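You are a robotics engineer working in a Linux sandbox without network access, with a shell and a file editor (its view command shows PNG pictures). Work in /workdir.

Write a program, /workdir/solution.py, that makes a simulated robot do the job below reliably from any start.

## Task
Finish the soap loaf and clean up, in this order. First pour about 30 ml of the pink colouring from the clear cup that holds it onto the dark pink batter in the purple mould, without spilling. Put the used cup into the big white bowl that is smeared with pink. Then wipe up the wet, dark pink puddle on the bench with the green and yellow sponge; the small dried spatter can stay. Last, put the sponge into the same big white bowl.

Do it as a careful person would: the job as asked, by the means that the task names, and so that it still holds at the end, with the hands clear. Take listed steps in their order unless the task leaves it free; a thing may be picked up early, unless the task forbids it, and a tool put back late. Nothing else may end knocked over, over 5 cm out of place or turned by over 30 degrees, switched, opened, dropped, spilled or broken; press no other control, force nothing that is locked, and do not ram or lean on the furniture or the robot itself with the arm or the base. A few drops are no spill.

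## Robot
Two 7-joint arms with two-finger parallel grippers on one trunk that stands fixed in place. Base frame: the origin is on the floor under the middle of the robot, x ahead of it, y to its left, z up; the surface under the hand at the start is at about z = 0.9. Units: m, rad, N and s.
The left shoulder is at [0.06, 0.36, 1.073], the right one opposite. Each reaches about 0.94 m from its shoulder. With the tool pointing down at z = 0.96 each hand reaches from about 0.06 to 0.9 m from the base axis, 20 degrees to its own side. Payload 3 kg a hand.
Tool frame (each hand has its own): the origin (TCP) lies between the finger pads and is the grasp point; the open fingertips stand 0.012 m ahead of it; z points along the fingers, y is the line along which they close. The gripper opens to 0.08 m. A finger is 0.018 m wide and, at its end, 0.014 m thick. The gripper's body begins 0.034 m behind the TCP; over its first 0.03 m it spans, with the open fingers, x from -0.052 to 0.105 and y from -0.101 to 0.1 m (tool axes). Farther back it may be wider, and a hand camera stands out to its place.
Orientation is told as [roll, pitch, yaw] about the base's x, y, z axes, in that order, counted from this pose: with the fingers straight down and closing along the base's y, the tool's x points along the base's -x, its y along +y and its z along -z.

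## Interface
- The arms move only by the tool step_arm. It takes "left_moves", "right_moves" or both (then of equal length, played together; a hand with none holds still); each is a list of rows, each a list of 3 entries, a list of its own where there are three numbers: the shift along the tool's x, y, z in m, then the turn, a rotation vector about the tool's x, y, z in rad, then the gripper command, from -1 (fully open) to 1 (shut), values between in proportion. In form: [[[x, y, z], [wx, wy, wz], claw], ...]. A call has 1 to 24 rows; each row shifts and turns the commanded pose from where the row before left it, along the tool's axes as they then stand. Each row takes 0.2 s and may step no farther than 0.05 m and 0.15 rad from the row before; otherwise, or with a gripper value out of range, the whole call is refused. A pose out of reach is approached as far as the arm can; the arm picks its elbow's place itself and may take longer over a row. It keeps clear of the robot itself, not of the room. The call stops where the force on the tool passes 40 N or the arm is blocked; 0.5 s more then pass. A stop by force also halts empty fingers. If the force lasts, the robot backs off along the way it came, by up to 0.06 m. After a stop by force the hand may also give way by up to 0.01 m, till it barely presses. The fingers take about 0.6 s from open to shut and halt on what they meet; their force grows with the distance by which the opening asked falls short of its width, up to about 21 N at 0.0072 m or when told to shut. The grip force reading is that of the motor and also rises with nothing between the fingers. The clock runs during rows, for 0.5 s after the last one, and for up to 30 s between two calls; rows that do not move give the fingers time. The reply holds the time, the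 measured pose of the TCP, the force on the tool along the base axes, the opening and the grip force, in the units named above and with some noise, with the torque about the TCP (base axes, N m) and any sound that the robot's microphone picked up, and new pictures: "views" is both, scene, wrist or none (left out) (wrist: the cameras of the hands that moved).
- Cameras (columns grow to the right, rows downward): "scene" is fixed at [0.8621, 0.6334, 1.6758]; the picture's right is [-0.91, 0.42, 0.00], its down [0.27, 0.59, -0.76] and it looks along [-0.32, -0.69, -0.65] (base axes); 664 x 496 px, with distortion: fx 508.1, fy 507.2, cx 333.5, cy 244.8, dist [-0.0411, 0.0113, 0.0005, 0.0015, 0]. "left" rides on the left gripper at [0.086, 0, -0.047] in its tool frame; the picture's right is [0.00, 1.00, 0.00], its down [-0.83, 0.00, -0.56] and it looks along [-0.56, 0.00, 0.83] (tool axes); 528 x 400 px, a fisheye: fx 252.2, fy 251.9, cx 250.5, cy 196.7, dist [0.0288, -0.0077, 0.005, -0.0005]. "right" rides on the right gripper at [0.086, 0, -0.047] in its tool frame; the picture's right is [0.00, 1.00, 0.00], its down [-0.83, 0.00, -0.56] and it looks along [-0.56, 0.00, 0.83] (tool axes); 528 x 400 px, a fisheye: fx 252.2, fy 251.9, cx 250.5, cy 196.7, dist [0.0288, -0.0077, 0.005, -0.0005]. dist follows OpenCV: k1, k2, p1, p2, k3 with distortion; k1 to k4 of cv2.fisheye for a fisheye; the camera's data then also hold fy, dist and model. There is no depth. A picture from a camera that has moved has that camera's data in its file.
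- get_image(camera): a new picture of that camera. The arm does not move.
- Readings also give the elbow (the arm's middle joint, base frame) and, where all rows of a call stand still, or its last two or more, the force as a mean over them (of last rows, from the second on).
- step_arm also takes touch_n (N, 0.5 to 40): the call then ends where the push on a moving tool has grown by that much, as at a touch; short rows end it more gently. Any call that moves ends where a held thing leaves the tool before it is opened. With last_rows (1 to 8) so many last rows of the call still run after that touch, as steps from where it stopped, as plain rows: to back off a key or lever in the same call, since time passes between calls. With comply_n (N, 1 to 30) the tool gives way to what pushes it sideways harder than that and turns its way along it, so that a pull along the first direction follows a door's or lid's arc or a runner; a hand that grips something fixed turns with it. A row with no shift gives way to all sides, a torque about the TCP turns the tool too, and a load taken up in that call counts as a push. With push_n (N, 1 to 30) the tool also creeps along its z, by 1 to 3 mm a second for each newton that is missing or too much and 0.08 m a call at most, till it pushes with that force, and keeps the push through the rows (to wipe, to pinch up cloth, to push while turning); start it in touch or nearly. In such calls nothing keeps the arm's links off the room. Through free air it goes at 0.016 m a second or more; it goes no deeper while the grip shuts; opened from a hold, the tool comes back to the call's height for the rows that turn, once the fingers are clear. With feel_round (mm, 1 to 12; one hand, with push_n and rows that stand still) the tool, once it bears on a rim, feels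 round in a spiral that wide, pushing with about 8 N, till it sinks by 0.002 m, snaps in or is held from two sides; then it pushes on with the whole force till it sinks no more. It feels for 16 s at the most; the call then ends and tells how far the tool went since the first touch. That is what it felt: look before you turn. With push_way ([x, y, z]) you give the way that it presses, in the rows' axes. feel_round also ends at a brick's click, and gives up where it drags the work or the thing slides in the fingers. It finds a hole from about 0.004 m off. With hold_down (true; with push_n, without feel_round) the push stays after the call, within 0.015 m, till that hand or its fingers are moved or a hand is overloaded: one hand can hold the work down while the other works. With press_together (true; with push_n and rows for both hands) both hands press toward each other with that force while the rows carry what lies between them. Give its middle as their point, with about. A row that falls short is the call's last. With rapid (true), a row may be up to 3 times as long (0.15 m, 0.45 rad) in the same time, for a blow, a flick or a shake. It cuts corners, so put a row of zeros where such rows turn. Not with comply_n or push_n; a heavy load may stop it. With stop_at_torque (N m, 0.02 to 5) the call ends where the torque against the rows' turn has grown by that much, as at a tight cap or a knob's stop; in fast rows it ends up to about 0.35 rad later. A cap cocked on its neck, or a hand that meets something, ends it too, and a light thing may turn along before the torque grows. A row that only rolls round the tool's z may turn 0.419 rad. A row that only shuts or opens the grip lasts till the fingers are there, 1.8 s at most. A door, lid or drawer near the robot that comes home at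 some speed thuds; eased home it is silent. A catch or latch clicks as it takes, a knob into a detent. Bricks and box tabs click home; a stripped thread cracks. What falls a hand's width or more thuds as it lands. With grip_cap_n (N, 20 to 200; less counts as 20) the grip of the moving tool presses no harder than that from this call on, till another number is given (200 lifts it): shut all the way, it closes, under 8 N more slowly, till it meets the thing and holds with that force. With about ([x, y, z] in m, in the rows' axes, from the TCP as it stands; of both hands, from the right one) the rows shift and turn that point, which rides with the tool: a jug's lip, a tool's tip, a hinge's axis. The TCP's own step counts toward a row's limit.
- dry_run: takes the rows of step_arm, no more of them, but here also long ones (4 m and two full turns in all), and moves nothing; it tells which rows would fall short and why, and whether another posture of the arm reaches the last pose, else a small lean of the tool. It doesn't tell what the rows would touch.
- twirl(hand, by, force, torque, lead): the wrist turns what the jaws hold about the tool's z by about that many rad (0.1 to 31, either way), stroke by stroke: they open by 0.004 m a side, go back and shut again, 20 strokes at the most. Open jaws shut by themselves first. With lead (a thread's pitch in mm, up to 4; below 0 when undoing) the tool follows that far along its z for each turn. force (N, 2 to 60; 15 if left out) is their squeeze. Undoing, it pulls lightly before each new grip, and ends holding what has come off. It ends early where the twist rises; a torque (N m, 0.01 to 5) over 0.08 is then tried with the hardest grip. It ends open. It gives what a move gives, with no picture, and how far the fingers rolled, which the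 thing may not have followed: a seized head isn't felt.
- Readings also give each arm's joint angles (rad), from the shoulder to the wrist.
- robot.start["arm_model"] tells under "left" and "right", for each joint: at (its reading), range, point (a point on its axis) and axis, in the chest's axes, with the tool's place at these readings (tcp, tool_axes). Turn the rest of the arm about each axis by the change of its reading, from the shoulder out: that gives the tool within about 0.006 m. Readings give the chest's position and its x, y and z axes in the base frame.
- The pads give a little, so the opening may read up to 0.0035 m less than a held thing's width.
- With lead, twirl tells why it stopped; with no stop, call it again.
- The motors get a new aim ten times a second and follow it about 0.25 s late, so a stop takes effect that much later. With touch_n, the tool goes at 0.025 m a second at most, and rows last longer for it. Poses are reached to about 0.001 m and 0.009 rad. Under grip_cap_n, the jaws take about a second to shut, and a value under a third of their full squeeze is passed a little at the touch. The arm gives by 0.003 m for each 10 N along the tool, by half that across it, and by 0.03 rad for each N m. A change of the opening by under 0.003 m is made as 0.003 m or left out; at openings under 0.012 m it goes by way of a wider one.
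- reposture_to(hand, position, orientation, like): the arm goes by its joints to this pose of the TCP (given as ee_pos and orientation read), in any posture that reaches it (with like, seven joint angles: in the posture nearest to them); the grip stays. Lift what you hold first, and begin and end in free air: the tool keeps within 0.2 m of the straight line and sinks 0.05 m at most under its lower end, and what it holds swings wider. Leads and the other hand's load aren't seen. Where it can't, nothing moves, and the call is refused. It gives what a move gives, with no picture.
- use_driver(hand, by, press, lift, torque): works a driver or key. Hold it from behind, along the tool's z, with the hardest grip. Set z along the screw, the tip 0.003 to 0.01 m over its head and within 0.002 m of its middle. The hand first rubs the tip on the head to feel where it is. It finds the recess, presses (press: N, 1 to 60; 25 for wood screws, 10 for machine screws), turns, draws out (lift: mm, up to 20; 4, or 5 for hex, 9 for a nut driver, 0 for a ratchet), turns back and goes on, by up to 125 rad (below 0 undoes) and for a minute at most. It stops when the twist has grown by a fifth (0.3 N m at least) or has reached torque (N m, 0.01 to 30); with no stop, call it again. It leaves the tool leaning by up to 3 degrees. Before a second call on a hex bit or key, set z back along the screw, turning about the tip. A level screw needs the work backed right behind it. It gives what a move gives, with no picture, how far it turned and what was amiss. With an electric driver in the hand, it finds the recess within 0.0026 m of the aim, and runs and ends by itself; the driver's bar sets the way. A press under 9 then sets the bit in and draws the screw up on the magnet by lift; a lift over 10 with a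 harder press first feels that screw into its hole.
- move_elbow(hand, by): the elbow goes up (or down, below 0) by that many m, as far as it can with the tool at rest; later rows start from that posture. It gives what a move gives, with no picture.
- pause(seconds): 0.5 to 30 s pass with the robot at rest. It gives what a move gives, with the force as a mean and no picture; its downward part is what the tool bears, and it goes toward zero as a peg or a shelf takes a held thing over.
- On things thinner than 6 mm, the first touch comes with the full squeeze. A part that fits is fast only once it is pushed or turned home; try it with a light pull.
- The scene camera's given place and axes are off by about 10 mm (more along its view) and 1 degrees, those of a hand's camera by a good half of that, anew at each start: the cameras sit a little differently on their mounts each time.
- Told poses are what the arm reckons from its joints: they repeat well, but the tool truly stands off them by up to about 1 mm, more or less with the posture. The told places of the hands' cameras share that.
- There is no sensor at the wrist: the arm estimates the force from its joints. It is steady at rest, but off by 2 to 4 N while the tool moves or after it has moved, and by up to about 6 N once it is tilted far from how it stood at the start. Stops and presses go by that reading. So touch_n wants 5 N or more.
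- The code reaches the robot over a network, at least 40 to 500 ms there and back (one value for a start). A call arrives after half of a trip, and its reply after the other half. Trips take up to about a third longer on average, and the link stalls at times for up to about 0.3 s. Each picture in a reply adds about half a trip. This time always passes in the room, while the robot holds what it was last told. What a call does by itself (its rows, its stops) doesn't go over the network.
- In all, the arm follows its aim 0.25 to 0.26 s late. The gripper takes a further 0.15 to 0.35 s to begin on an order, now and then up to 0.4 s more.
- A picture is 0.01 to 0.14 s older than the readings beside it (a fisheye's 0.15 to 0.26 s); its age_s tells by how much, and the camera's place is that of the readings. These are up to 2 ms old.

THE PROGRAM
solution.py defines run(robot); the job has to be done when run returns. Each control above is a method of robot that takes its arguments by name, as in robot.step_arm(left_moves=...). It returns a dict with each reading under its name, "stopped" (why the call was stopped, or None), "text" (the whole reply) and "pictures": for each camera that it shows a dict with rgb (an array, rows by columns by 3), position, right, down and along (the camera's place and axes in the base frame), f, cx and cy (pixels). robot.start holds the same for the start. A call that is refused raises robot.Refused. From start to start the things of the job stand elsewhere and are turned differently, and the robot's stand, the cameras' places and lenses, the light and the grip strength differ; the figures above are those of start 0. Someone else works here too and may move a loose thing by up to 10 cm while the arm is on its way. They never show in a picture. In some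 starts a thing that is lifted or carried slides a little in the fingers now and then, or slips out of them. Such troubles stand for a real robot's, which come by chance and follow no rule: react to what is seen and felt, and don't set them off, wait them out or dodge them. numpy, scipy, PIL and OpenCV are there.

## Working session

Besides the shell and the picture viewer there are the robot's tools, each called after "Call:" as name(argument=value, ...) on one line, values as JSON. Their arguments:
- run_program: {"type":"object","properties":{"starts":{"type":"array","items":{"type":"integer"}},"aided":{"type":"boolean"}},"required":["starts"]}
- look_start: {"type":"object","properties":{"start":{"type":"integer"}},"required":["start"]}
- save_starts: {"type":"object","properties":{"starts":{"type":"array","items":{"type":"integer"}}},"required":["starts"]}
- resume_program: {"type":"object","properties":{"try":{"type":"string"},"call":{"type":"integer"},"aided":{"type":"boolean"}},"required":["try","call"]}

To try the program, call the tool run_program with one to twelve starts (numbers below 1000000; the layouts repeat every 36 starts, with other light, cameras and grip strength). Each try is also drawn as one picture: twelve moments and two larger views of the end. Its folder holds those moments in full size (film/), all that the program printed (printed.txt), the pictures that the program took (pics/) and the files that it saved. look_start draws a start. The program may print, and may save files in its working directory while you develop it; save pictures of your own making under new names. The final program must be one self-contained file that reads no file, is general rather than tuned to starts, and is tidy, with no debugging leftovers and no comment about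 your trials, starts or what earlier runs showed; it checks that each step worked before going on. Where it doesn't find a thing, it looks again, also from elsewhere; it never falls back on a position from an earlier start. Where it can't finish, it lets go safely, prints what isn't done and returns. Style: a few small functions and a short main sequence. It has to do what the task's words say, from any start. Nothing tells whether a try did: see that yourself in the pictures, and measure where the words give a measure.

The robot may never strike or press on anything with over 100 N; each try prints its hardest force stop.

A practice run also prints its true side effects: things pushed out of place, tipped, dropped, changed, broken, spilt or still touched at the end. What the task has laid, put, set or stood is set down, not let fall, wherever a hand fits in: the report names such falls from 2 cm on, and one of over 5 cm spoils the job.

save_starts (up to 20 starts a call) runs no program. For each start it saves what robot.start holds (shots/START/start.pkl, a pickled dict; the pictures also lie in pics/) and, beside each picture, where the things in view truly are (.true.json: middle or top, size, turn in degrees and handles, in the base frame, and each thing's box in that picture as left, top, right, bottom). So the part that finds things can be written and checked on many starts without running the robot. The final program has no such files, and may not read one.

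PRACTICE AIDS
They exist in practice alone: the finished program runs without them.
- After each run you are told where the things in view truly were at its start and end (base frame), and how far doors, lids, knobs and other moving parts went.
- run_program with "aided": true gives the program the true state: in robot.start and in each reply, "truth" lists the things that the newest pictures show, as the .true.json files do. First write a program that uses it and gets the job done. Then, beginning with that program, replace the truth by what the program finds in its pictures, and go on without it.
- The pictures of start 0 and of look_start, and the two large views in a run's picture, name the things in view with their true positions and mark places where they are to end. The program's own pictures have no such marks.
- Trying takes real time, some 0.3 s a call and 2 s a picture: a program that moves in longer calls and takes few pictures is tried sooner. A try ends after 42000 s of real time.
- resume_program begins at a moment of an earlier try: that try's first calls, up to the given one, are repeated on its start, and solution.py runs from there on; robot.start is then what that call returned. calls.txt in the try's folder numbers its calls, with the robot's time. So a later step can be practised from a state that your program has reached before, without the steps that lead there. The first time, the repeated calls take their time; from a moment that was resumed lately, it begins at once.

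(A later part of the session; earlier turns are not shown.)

View /workdir/dev/m1.png

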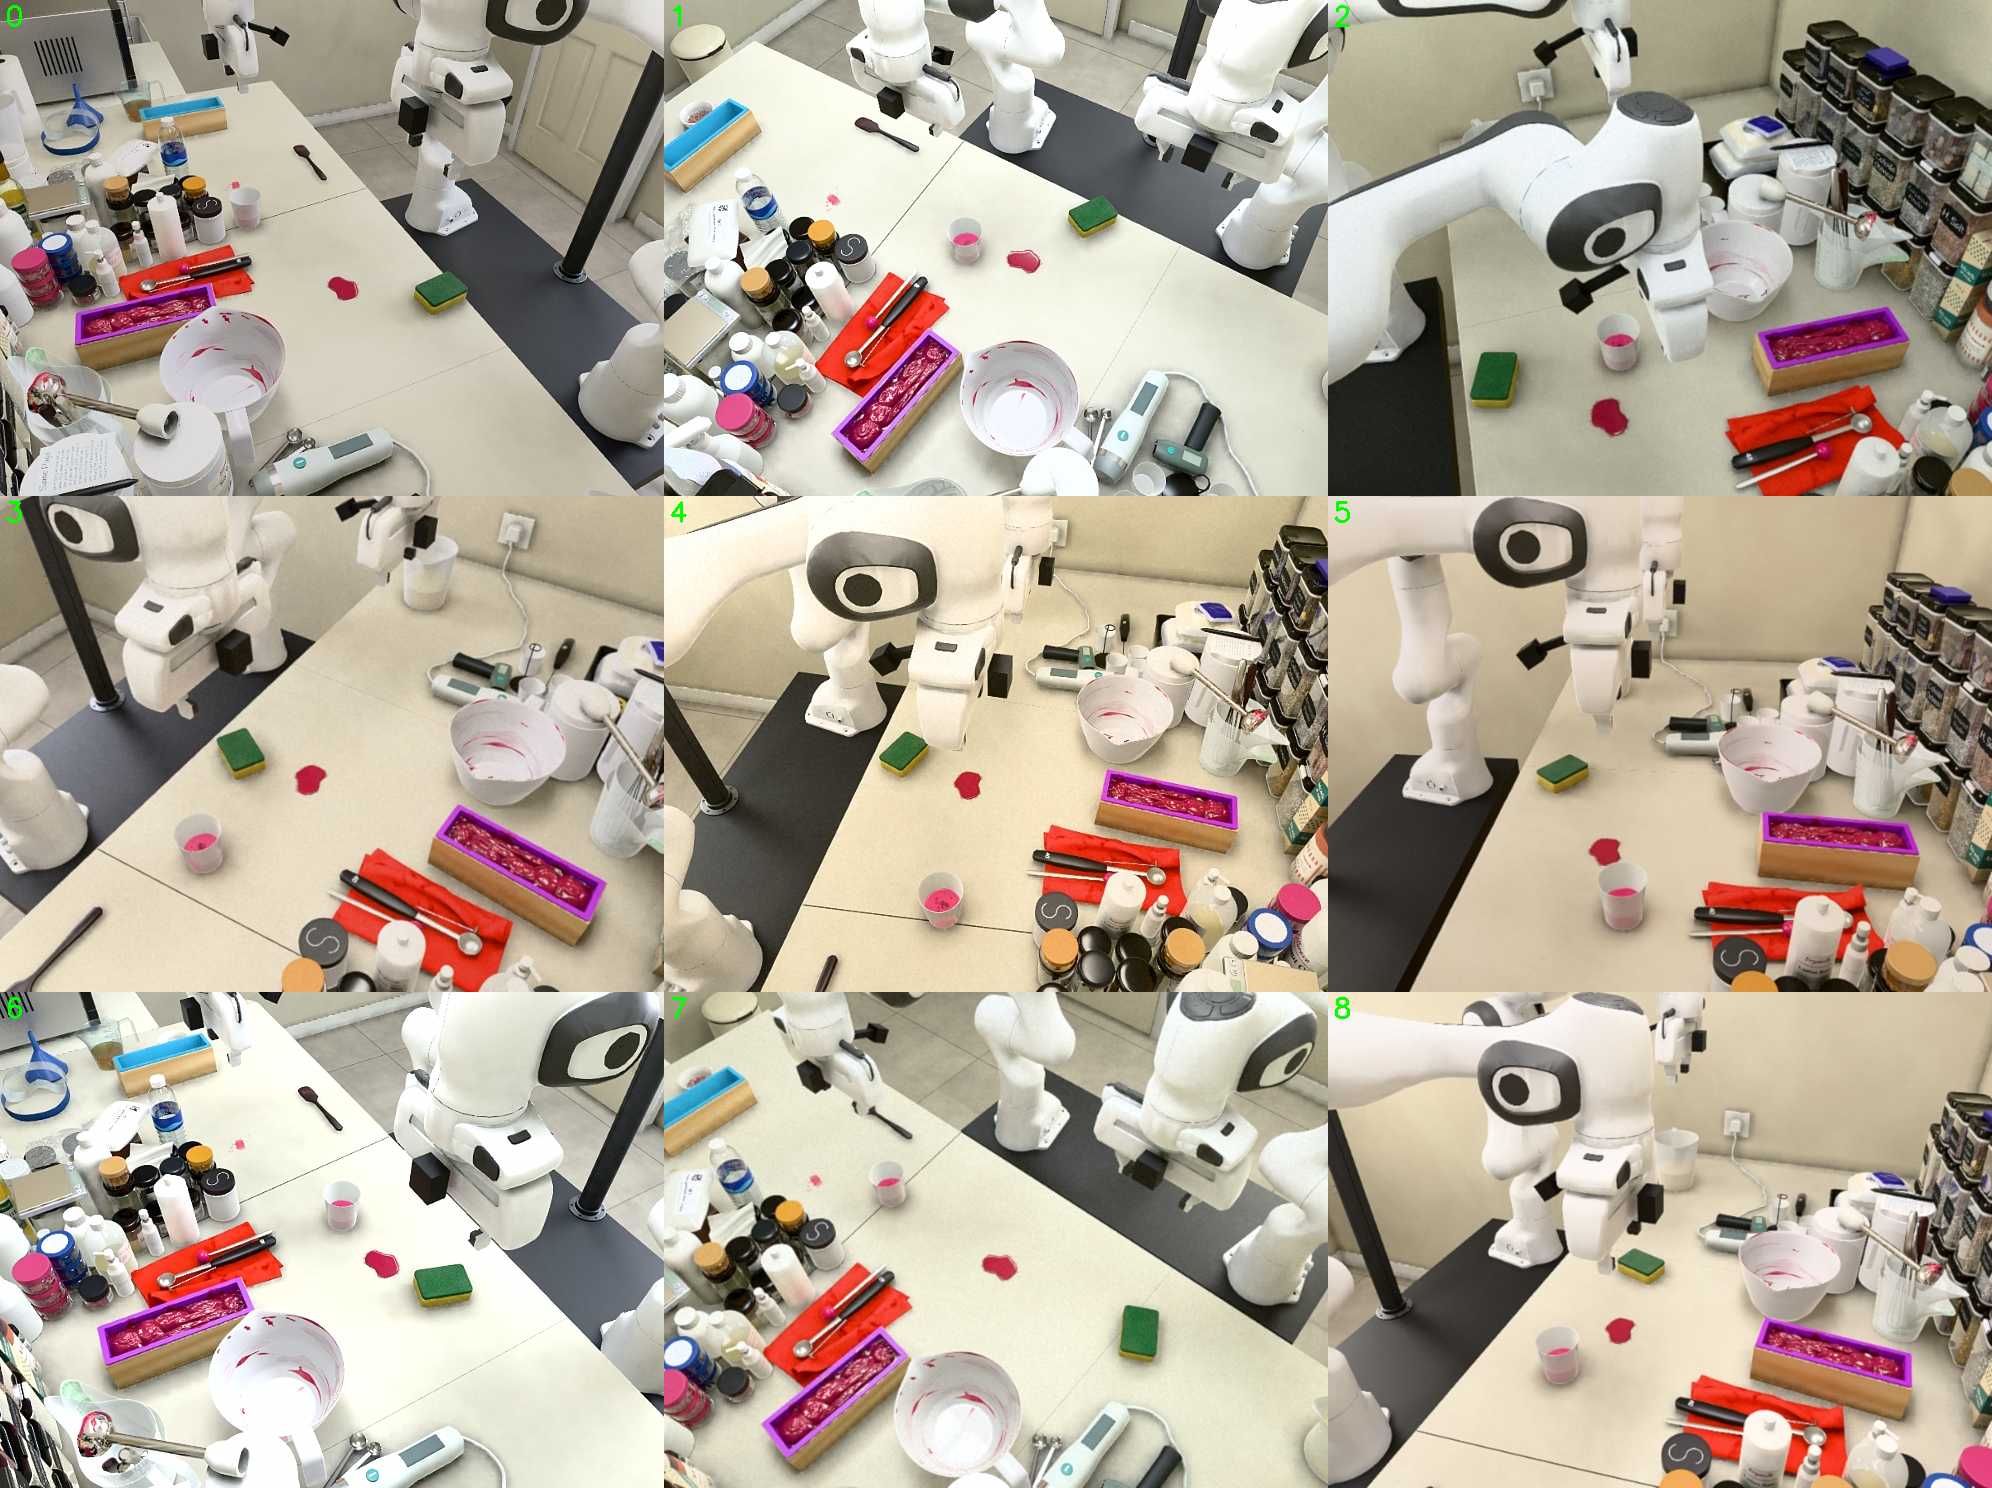

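View /workdir/dev/m2.png

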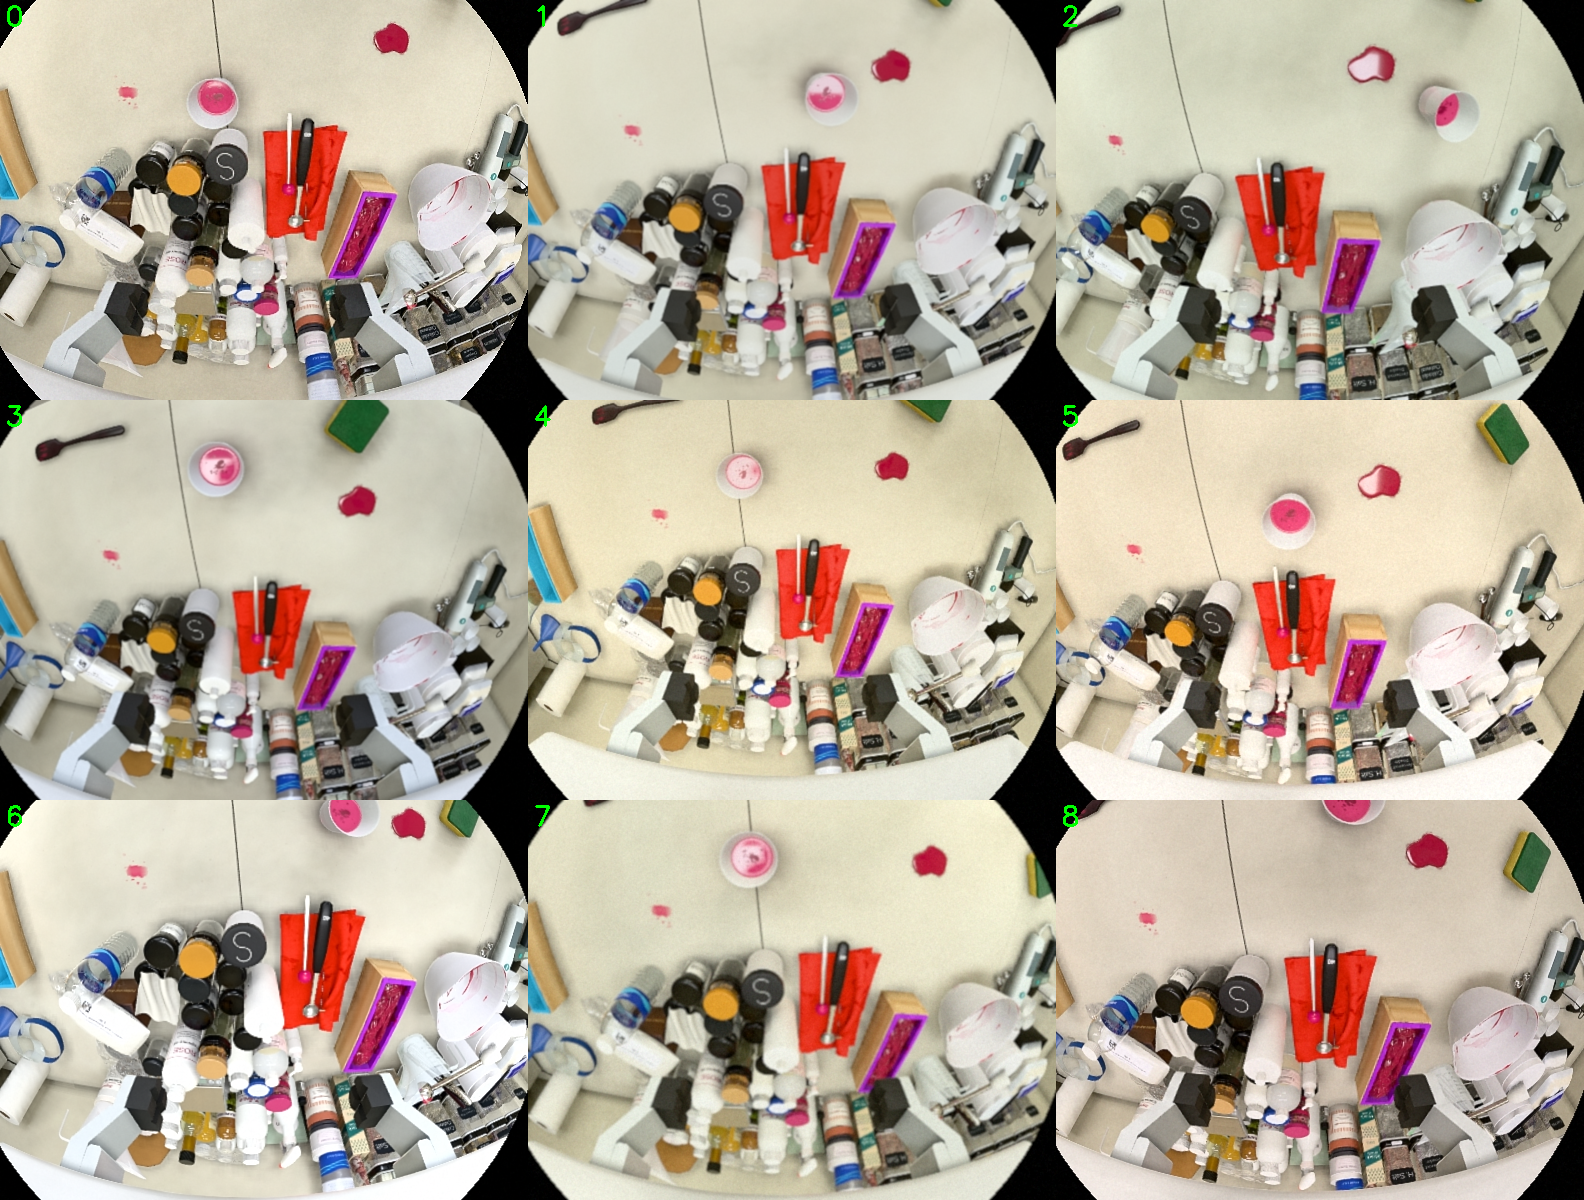

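View /workdir/dev/m3.png

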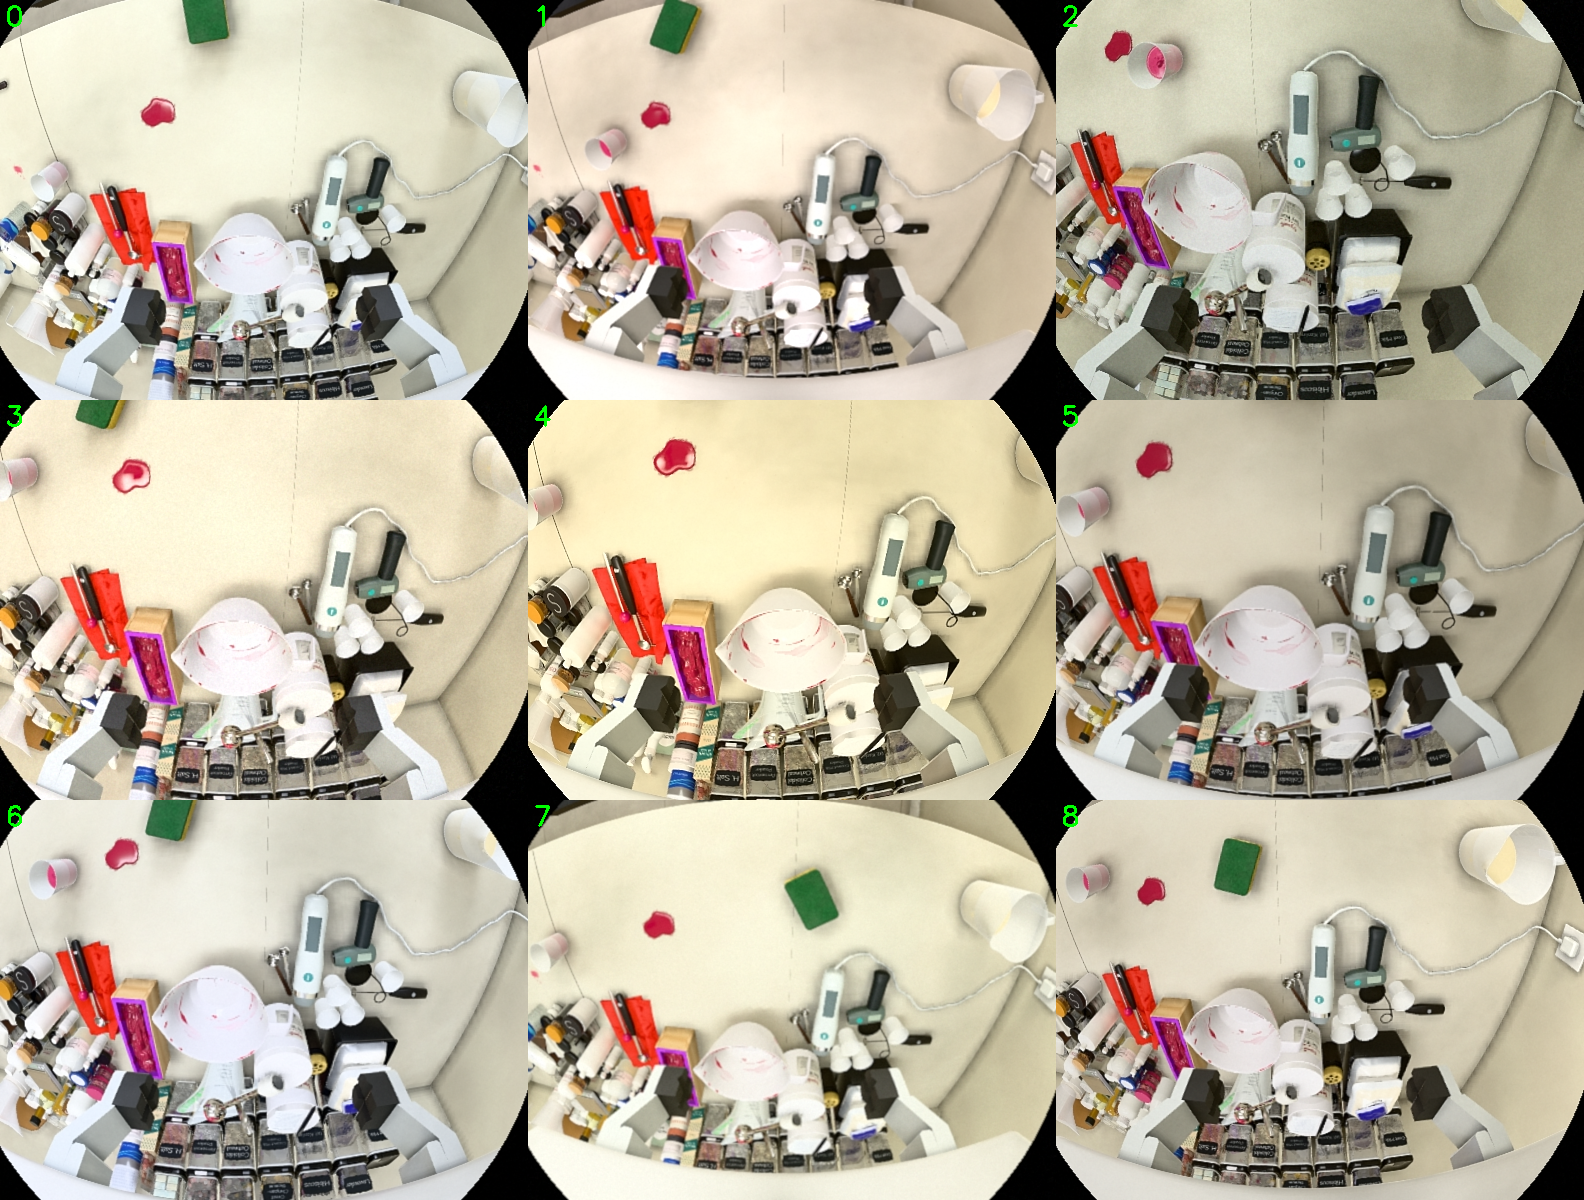

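```bash
cd /workdir && cat > dev/lib.py <<'E'
import numpy as np, cv2, pickle
from scipy.spatial.transform import Rotation as Rot
R0 = np.diag([-1., 1., -1.])
def rot(ax, a):
    v = {'x':[1,0,0],'y':[0,1,0],'z':[0,0,1]}[ax] if isinstance(ax,str) else ax
    return Rot.from_rotvec(np.array(v,float)*a).as_matrix()
def frame(yaw=0., pitch=0., roll=0.):
    return rot('z',yaw)@rot('y',pitch)@rot('x',roll)@R0
def pose(r, h):
    return np.array(r[h+'_ee_pos']), Rot.from_euler('xyz', r[h+'_orientation']).as_matrix()@R0
def project(pic, P):
    P=np.asarray(P,float); d=P-pic['position']
    x,y,z=d@pic['right'],d@pic['down'],d@pic['along']; k=pic['dist']
    if pic['model']=='fisheye':
        r=np.hypot(x,y)+1e-12; t=np.arctan2(r,z); s=t*(1+k[0]*t**2+k[1]*t**4+k[2]*t**6+k[3]*t**8)/r
        u,v=x*s,y*s
    else:
        x,y=x/z,y/z; r2=x*x+y*y; s=1+k[0]*r2+k[1]*r2**2
        u=x*s+2*k[2]*x*y+k[3]*(r2+2*x*x); v=y*s+k[2]*(r2+2*y*y)+2*k[3]*x*y
    return np.stack([pic['f']*u+pic['cx'],pic['fy']*v+pic['cy']],-1)
def rays(pic, uv):
    uv=np.asarray(uv,float); a=(uv[...,0]-pic['cx'])/pic['f']; b=(uv[...,1]-pic['cy'])/pic['fy']; k=pic['dist']
    if pic['model']=='fisheye':
        td=np.hypot(a,b)+1e-12; t=td.copy()
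        for _ in range(8): t=td/(1+k[0]*t**2+k[1]*t**4+k[2]*t**6+k[3]*t**8)
        c=np.stack([a/td*np.sin(t),b/td*np.sin(t),np.cos(t)],-1)
    else:
        x,y=a,b
        for _ in range(8):
            r2=x*x+y*y; s=1+k[0]*r2+k[1]*r2**2
            x,y=(a-2*k[2]*x*y-k[3]*(r2+2*x*x))/s,(b-k[2]*(r2+2*y*y)-2*k[3]*x*y)/s
        c=np.stack([x,y,np.ones_like(x)],-1)
    d=c@np.array([pic['right'],pic['down'],pic['along']])
    return d/np.linalg.norm(d,axis=-1,keepdims=True)
def onplane(pic, uv, z):
    d=rays(pic,uv); t=(z-pic['position'][2])/d[...,2]
    return pic['position']+d*t[...,None]
class Arm:
    def __init__(s, robot, hand):
        s.robot=robot; s.h=hand; s.last=robot.start; s.p,s.R=pose(robot.start,hand); s.claw=-1. if robot.start[hand+'_finger_gap']>0.078 else 1.
    def rows(s, way, step=0.04, turn=0.12):
        out=[]; p,R=s.p,s.R
        for p1,R1 in way:
            p1=np.array(p1,float); w=Rot.from_matrix(R.T@R1).as_rotvec()
            n=int(max(1,np.ceil(np.linalg.norm(p1-p)/step),np.ceil(np.linalg.norm(w)/turn)))
            d=(p1-p)/n
            for i in range(n):
                out.append([list(map(float,R.T@d)),list(map(float,w/n)),float(s.claw)])
                R=R@Rot.from_rotvec(w/n).as_matrix()
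            p,R=p1,R1
        return out
    def send(s, rows, **kw):
        views=kw.pop('views','none')
        for i in range(0,len(rows),24):
            r=s.robot.step_arm(**{s.h+'_moves':rows[i:i+24]},views=views if i+24>=len(rows) else 'none',**kw)
            s.last=r; s.p,s.R=pose(r,s.h)
            if r['stopped']: print('STOPPED',r['stopped']); break
        return r
    def go(s,p=None,R=None,step=0.04,turn=0.12,**kw):
        p=s.p if p is None else np.array(p,float); R=s.R if R is None else R
        r=s.send(s.rows([(p,R)],step,turn),**kw)
        e=np.linalg.norm(s.p-p); a=np.linalg.norm(Rot.from_matrix(s.R.T@R).as_rotvec())
        print(s.h,'go',np.round(p,4),'err mm',np.round((s.p-p)*1e3,1),'ang %.4f'%a,'F',r[s.h+'_force'],'gap',r[s.h+'_finger_gap'],'t',r['t'])
        return r
    def grip(s,claw,n=1,**kw):
        s.claw=claw
        r=s.send([[[0,0,0],[0,0,0],claw]]*n,**kw)
        print(s.h,'grip',claw,'gap',r[s.h+'_finger_gap'],'force',r[s.h+'_gripper_force'],r[s.h+'_force'])
        return r
    def pic(s):
        r=s.robot.get_image(camera=s.h); pic=r['pictures'][s.h]; pic['tcp']=s.p.copy(); pic['R']=s.R.copy(); pic['truth']=r.get('truth'); return pic
    def camera_at(s,c,target,yaw=0.):
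        """tool pose that puts the camera at c, looking at target"""
        c=np.array(c,float); a=np.array(target,float)-c; a/=np.linalg.norm(a)
        y=np.array([-np.sin(yaw),np.cos(yaw),0]); y-=a*(a@y); y/=np.linalg.norm(y)
        dn=np.cross(a,y)
        B=np.array([[0,1,0],[-0.828,0,-0.561],[-0.561,0,0.828]])
        R=Rot.from_matrix(np.array([y,dn,a]).T@B).as_matrix()
        return c-R@np.array([0.086,0,-0.047]),R
def truth(r,name):
    T=r.get('truth')
    if isinstance(T,dict): T=T.get('things',T)
    for t in T:
        if t['name']==name: return t
E
cat > dev/build.sh <<'E'
#!/bin/bash
cat dev/lib.py "$1" > solution.py
E
chmod +x dev/build.sh
cat > dev/e1.py <<'E'
def run(robot):
    import os
    print(os.getcwd(), os.listdir('.'))
    print(robot.start['truth'])
    L,Rr=Arm(robot,'left'),Arm(robot,'right')
    c=np.array(truth(robot.start,'colour cup')['centre'])
    pics=[]
    r=L.go([0.45,0.35,1.25]); print(r['text']); print(r.keys())
    for off in ([-0.03,0,0.2],[-0.1,0,0.16],[-0.13,0,0.12]):
        p,R=Rr.camera_at(c+off,c); print(p)
        Rr.go(p,R); pics.append(Rr.pic())
    p,R=Rr.camera_at([0.68,-0.08,1.2],[0.85,-0.07,0.96]); Rr.go(p,R); pics.append(Rr.pic())
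    p,R=Rr.camera_at([0.47,-0.05,1.15],[0.5,-0.05,0.9]); Rr.go(p,R); pics.append(Rr.pic())
    Rr.go([0.45,-0.35,1.25],frame())
    p,R=L.camera_at([0.70,0.122,1.22],[0.85,0.122,0.96]); L.go(p,R); pics.append(L.pic())
    p,R=L.camera_at([0.62,0.122,1.2],[0.795,0.122,0.96]); L.go(p,R); pics.append(L.pic())
    pickle.dump(pics,open('e1.pkl','wb'))
E
dev/build.sh dev/e1.py
```

```text
(no output)
```

Call:
run_program(starts=[3], aided=true)

```text
start 3: the program ran to its end; ended at 21 s after 16 calls; force stops 0; side effects: sponge was laid on the spill, not wiped over it; picture: runs/003_start3/film.png
truly, at the start (base frame, m): colour cup middle [0.447, -0.286, 0.939], turned -67.0 degrees; purple soap mould middle [0.892, -0.067, 0.943], turned -94.0 degrees; batter bowl middle [0.797, 0.139, 0.962], turned -96.0 degrees; sponge middle [0.36, -0.077, 0.916]; jar lid middle [0.714, -0.335, 0.983], turned -90.0 degrees; jar lid middle [0.725, -0.399, 1.009], turned -90.0 degrees; bottle cap middle [0.811, -0.305, 1.057], turned 0.0 degrees; gold mica jar middle [0.725, -0.399, 0.995], turned -90.0 degrees; blender button middle [0.738, 0.295, 0.953], slid to -0.0 (shut 0.0, open 0.002); jar lid middle [0.726, -0.398, 0.973], turned 80.0 degrees; stick blender middle [0.699, 0.301, 0.925], turned 79.0 degrees; sugar jar middle [0.714, -0.335, 0.943], turned -90.0 degrees; jar lid middle [0.888, 0.25, 1.047], turned -120.0 degrees; brown measuring spoon middle [0.761, 0.25, 0.908], turned -154.0 degrees; steel measuring spoon middle [0.749, 0.262, 0.906], turned -167.0 degrees; jar lid middle [0.781, -0.413, 0.993], turned -88.0 degrees
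truly, at the end (base frame, m): colour cup middle [0.447, -0.286, 0.939], turned -67.0 degrees; purple soap mould middle [0.892, -0.067, 0.943], turned -94.0 degrees; batter bowl middle [0.797, 0.139, 0.962], turned -96.0 degrees; sponge middle [0.36, -0.077, 0.916]; jar lid middle [0.888, 0.25, 1.047], turned -120.0 degrees; blender button middle [0.738, 0.295, 0.953], slid to -0.0 (shut 0.0, open 0.002); blender shaft middle [0.97, 0.167, 1.06], turned 168.0 degrees; brown measuring spoon middle [0.761, 0.25, 0.908], turned -154.0 degrees; steel measuring spoon middle [0.749, 0.262, 0.906], turned -167.0 degrees; stick blender middle [0.699, 0.301, 0.925], turned 79.0 degrees; soy wax jar middle [0.888, 0.25, 0.976], turned -120.0 degrees; recipe note middle [1.0, 0.262, 1.101], its own corners [[0.962, 0.298, 1.1], [0.954, 0.237, 1.099], [1.038, 0.225, 1.1], [1.046, 0.287, 1.1]], 100% lying open; steel swirl stick middle [1.024, 0.137, 1.004], turned 97.0 degrees; thermometer button middle [0.709, 0.376, 0.932], slid to -0.0 (shut 0.0, open 0.002); small mixing cup middle [0.778, 0.363, 0.928], turned -90.0 degrees; jar lid middle [1.006, 0.278, 1.092], turned -120.0 degrees
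truly, parts that move: blender button slides from 0 (shut) to 2 (open) mm: -0 at the start, -0 to -0 on the way, -0 at the end; thermometer button slides from 0 (shut) to 2 (open) mm: -0 at the start, -0 to -0 on the way, -0 at the end; scoop release wire turns from 0 (shut) to 2 (open) degrees: -0 at the start, -0 to -0 on the way, -0 at the end; mister head slides from 0 (shut) to 7 (open) mm: -0 at the start, -0 to -0 on the way, -0 at the end; pump head slides from 0 (shut) to 7 (open) mm: -0 at the start, -0 to -0 on the way, -0 at the end
62, 0.906], 'size': [0.11, 0.021, 0.012], 'yaw': -167.0, 'tilt': 0, 'foot_top_z': [0.9, 0.912]}, {'name': 'jar lid', 'centre': [0.781, -0.413, 0.993], 'size': [0.054, 0.054, 0.014], 'yaw': -88.0, 'tilt': 0, 'foot_top_z': [0.986, 1.0]}]
left go [0.45 0.35 1.25] err mm [-0.6  0.  -0.5] ang 0.0045 F [1.8, -1.7, 0.2] gap 0.0801 t 1.8
t: 1.8
left_ee_pos: [0.4494, 0.35, 1.2495]
left_orientation: [-0.004, 0.0, -0.002]
left_force: [1.8, -1.7, 0.2]
left_ft_torque: [0.42, 0.16, 0.17]
left_finger_gap: 0.0801
left_gripper_force: 0.1
left_joint angles: [0.136, -0.524, -0.084, 2.129, -0.038, 1.534, 0.065]
left_elbow: [-0.0249, 0.379, 1.3879]
right_ee_pos: [0.5058, -0.2427, 1.2788]
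right_orientation: [0.0, 0.0, 0.0]
right_force: [0.0, -0.4, 0.2]
right_ft_torque: [0.13, -0.1, 0.03]
right_finger_gap: 0.0801
right_gripper_force: 0.0
right_joint angles: [0.14, -0.288, 0.098, 1.847, 0.028, 1.581, 0.234]
right_elbow: [0.048, -0.3541, 1.3988]
left joints allow a turn about the tool's z of: [4.887, -3.316]
chest position: [0.0, 0.0, 1.073]
chest axes: [[1.0, 0.0, -0.0001], [0.0, 1.0, 0.0001], [0.0001, -0.0001, 1.0]]
dict_keys(['stopped', 'text', 't', 'left_ee_pos', 'left_orientation', 'left_force', 'left_ft_torque', 'left_finger_gap', 'left_gripper_force', 'left_joint angles', 'left_elbow', 'right_ee_pos', 'right_orientation', 'right_force', 'right_ft_torque', 'right_finger_gap', 'right_gripper_force', 'right_joint angles', 'right_elbow', "left joints allow a turn about the tool's z of", 'chest position', 'chest axes', 'truth', 'pictures'])
[ 0.47426581 -0.286       1.05946619]
right go [ 0.4743 -0.286   1.0595] err mm [-0.3 -0.1 -0.3] ang 0.0045 F [0.5, 1.4, 1.6] gap 0.0801 t 3.7
[ 0.43120802 -0.286       1.0488601 ]
right go [ 0.4312 -0.286   1.0489] err mm [ 1.  -0.3 -0.5] ang 0.0075 F [-1.3, 0.6, 0.9] gap 0.0801 t 5.6
[ 0.41144729 -0.286       1.03283306]
right go [ 0.4114 -0.286   1.0328] err mm [-0.2  0.   0.6] ang 0.0027 F [-1.1, 0.4, 2.7] gap 0.0801 t 7.2
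right go [ 0.7669 -0.077   1.1548] err mm [-5.3 -2.  -0.7] ang 0.0059 F [0.1, -0.2, 0.9] gap 0.0801 t 10.7
right go [ 0.5249 -0.05    1.0688] err mm [-0.4 -0.5 -0. ] ang 0.0041 F [0.6, 2.9, -1.1] gap 0.0801 t 13.5
right go [ 0.45 -0.35  1.25] err mm [ 0.5 -0.3 -0.6] ang 0.0045 F [1.1, 2.5, -0.6] gap 0.0801 t 16.3
left go [0.7824 0.122  1.1669] err mm [-33.7  24.6   8.1] ang 0.0099 F [1.8, -1.3, -0.1] gap 0.0801 t 19.1
left go [0.7076 0.122  1.156 ] err mm [ 0.7  0.8 -0.9] ang 0.0021 F [1.3, -1.8, 0.2] gap 0.0801 t 20.8
```

```bash
cd /workdir && ls -R runs/003_start3 | head -60; cat runs/003_start3/calls.txt; head -c 600 runs/003_start3/printed.txt; python3 - <<'E'
import pickle,cv2,numpy as np,glob
f=glob.glob('runs/003_start3/**/e1.pkl',recursive=True)[0]
P=pickle.load(open(f,'rb'))
ims=[cv2.resize(p['rgb'][:,:,::-1],None,fx=1.8,fy=1.8,interpolation=cv2.INTER_CUBIC) for p in P]
cv2.imwrite('dev/a.png',np.vstack([np.hstack(ims[:2]),np.hstack(ims[2:4])]))
cv2.imwrite('dev/b.png',np.vstack([np.hstack(ims[3:5]),np.hstack(ims[5:7])]))
E
```

```text
runs/003_start3:
calls.txt
e1.pkl
film
film.png
pics
printed.txt
solution.py

runs/003_start3/film:
00_0s.png
01_0s.png
02_6s.png
03_6s.png
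04_6s.png
05_11s.png
06_11s.png
07_16s.png
08_16s.png
09_16s.png
10_21s.png
11_21s.png

runs/003_start3/pics:
000_left.json
000_left.png
000_right.json
000_right.png
000_scene.json
000_scene.png
003_right.json
003_right.png
006_right.json
006_right.png
008_right.json
008_right.png
011_right.json
011_right.png
013_right.json
013_right.png
017_left.json
017_left.png
019_left.json
019_left.png
1 1.8 s step_arm
2 3.7 s step_arm
3 3.9 s get_image
4 5.6 s step_arm
5 5.8 s get_image
6 7.2 s step_arm
7 7.4 s get_image
8 10.7 s step_arm
9 10.9 s get_image
10 13.5 s step_arm
11 13.7 s get_image
12 16.3 s step_arm
13 19.1 s step_arm
14 19.3 s get_image
15 20.8 s step_arm
16 20.9 s get_image
/workdir/runs/003_start3 ['.link', 'solution.py', 'printed.txt', 'pics']
[{'name': 'colour cup', 'centre': [0.447, -0.286, 0.939], 'size': [0.075, 0.073, 0.078], 'yaw': -67.0, 'tilt': 0, 'foot_top_z': [0.9, 0.978]}, {'name': 'purple soap mould', 'centre': [0.892, -0.067, 0.943], 'size': [0.077, 0.246, 0.073], 'yaw': -94.0, 'tilt': 0, 'foot_top_z': [0.907, 0.98]}, {'name': 'batter bowl', 'centre': [0.797, 0.139, 0.962], 'size': [0.263, 0.191, 0.125], 'yaw': -96.0, 'tilt': 0, 'foot_top_z': [0.9, 1.025]}, {'name': 'sponge', 'centre': [0.36, -0.077, 0.916], 'corners': [[0.414, -0.073, 0.903], [0.3
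```

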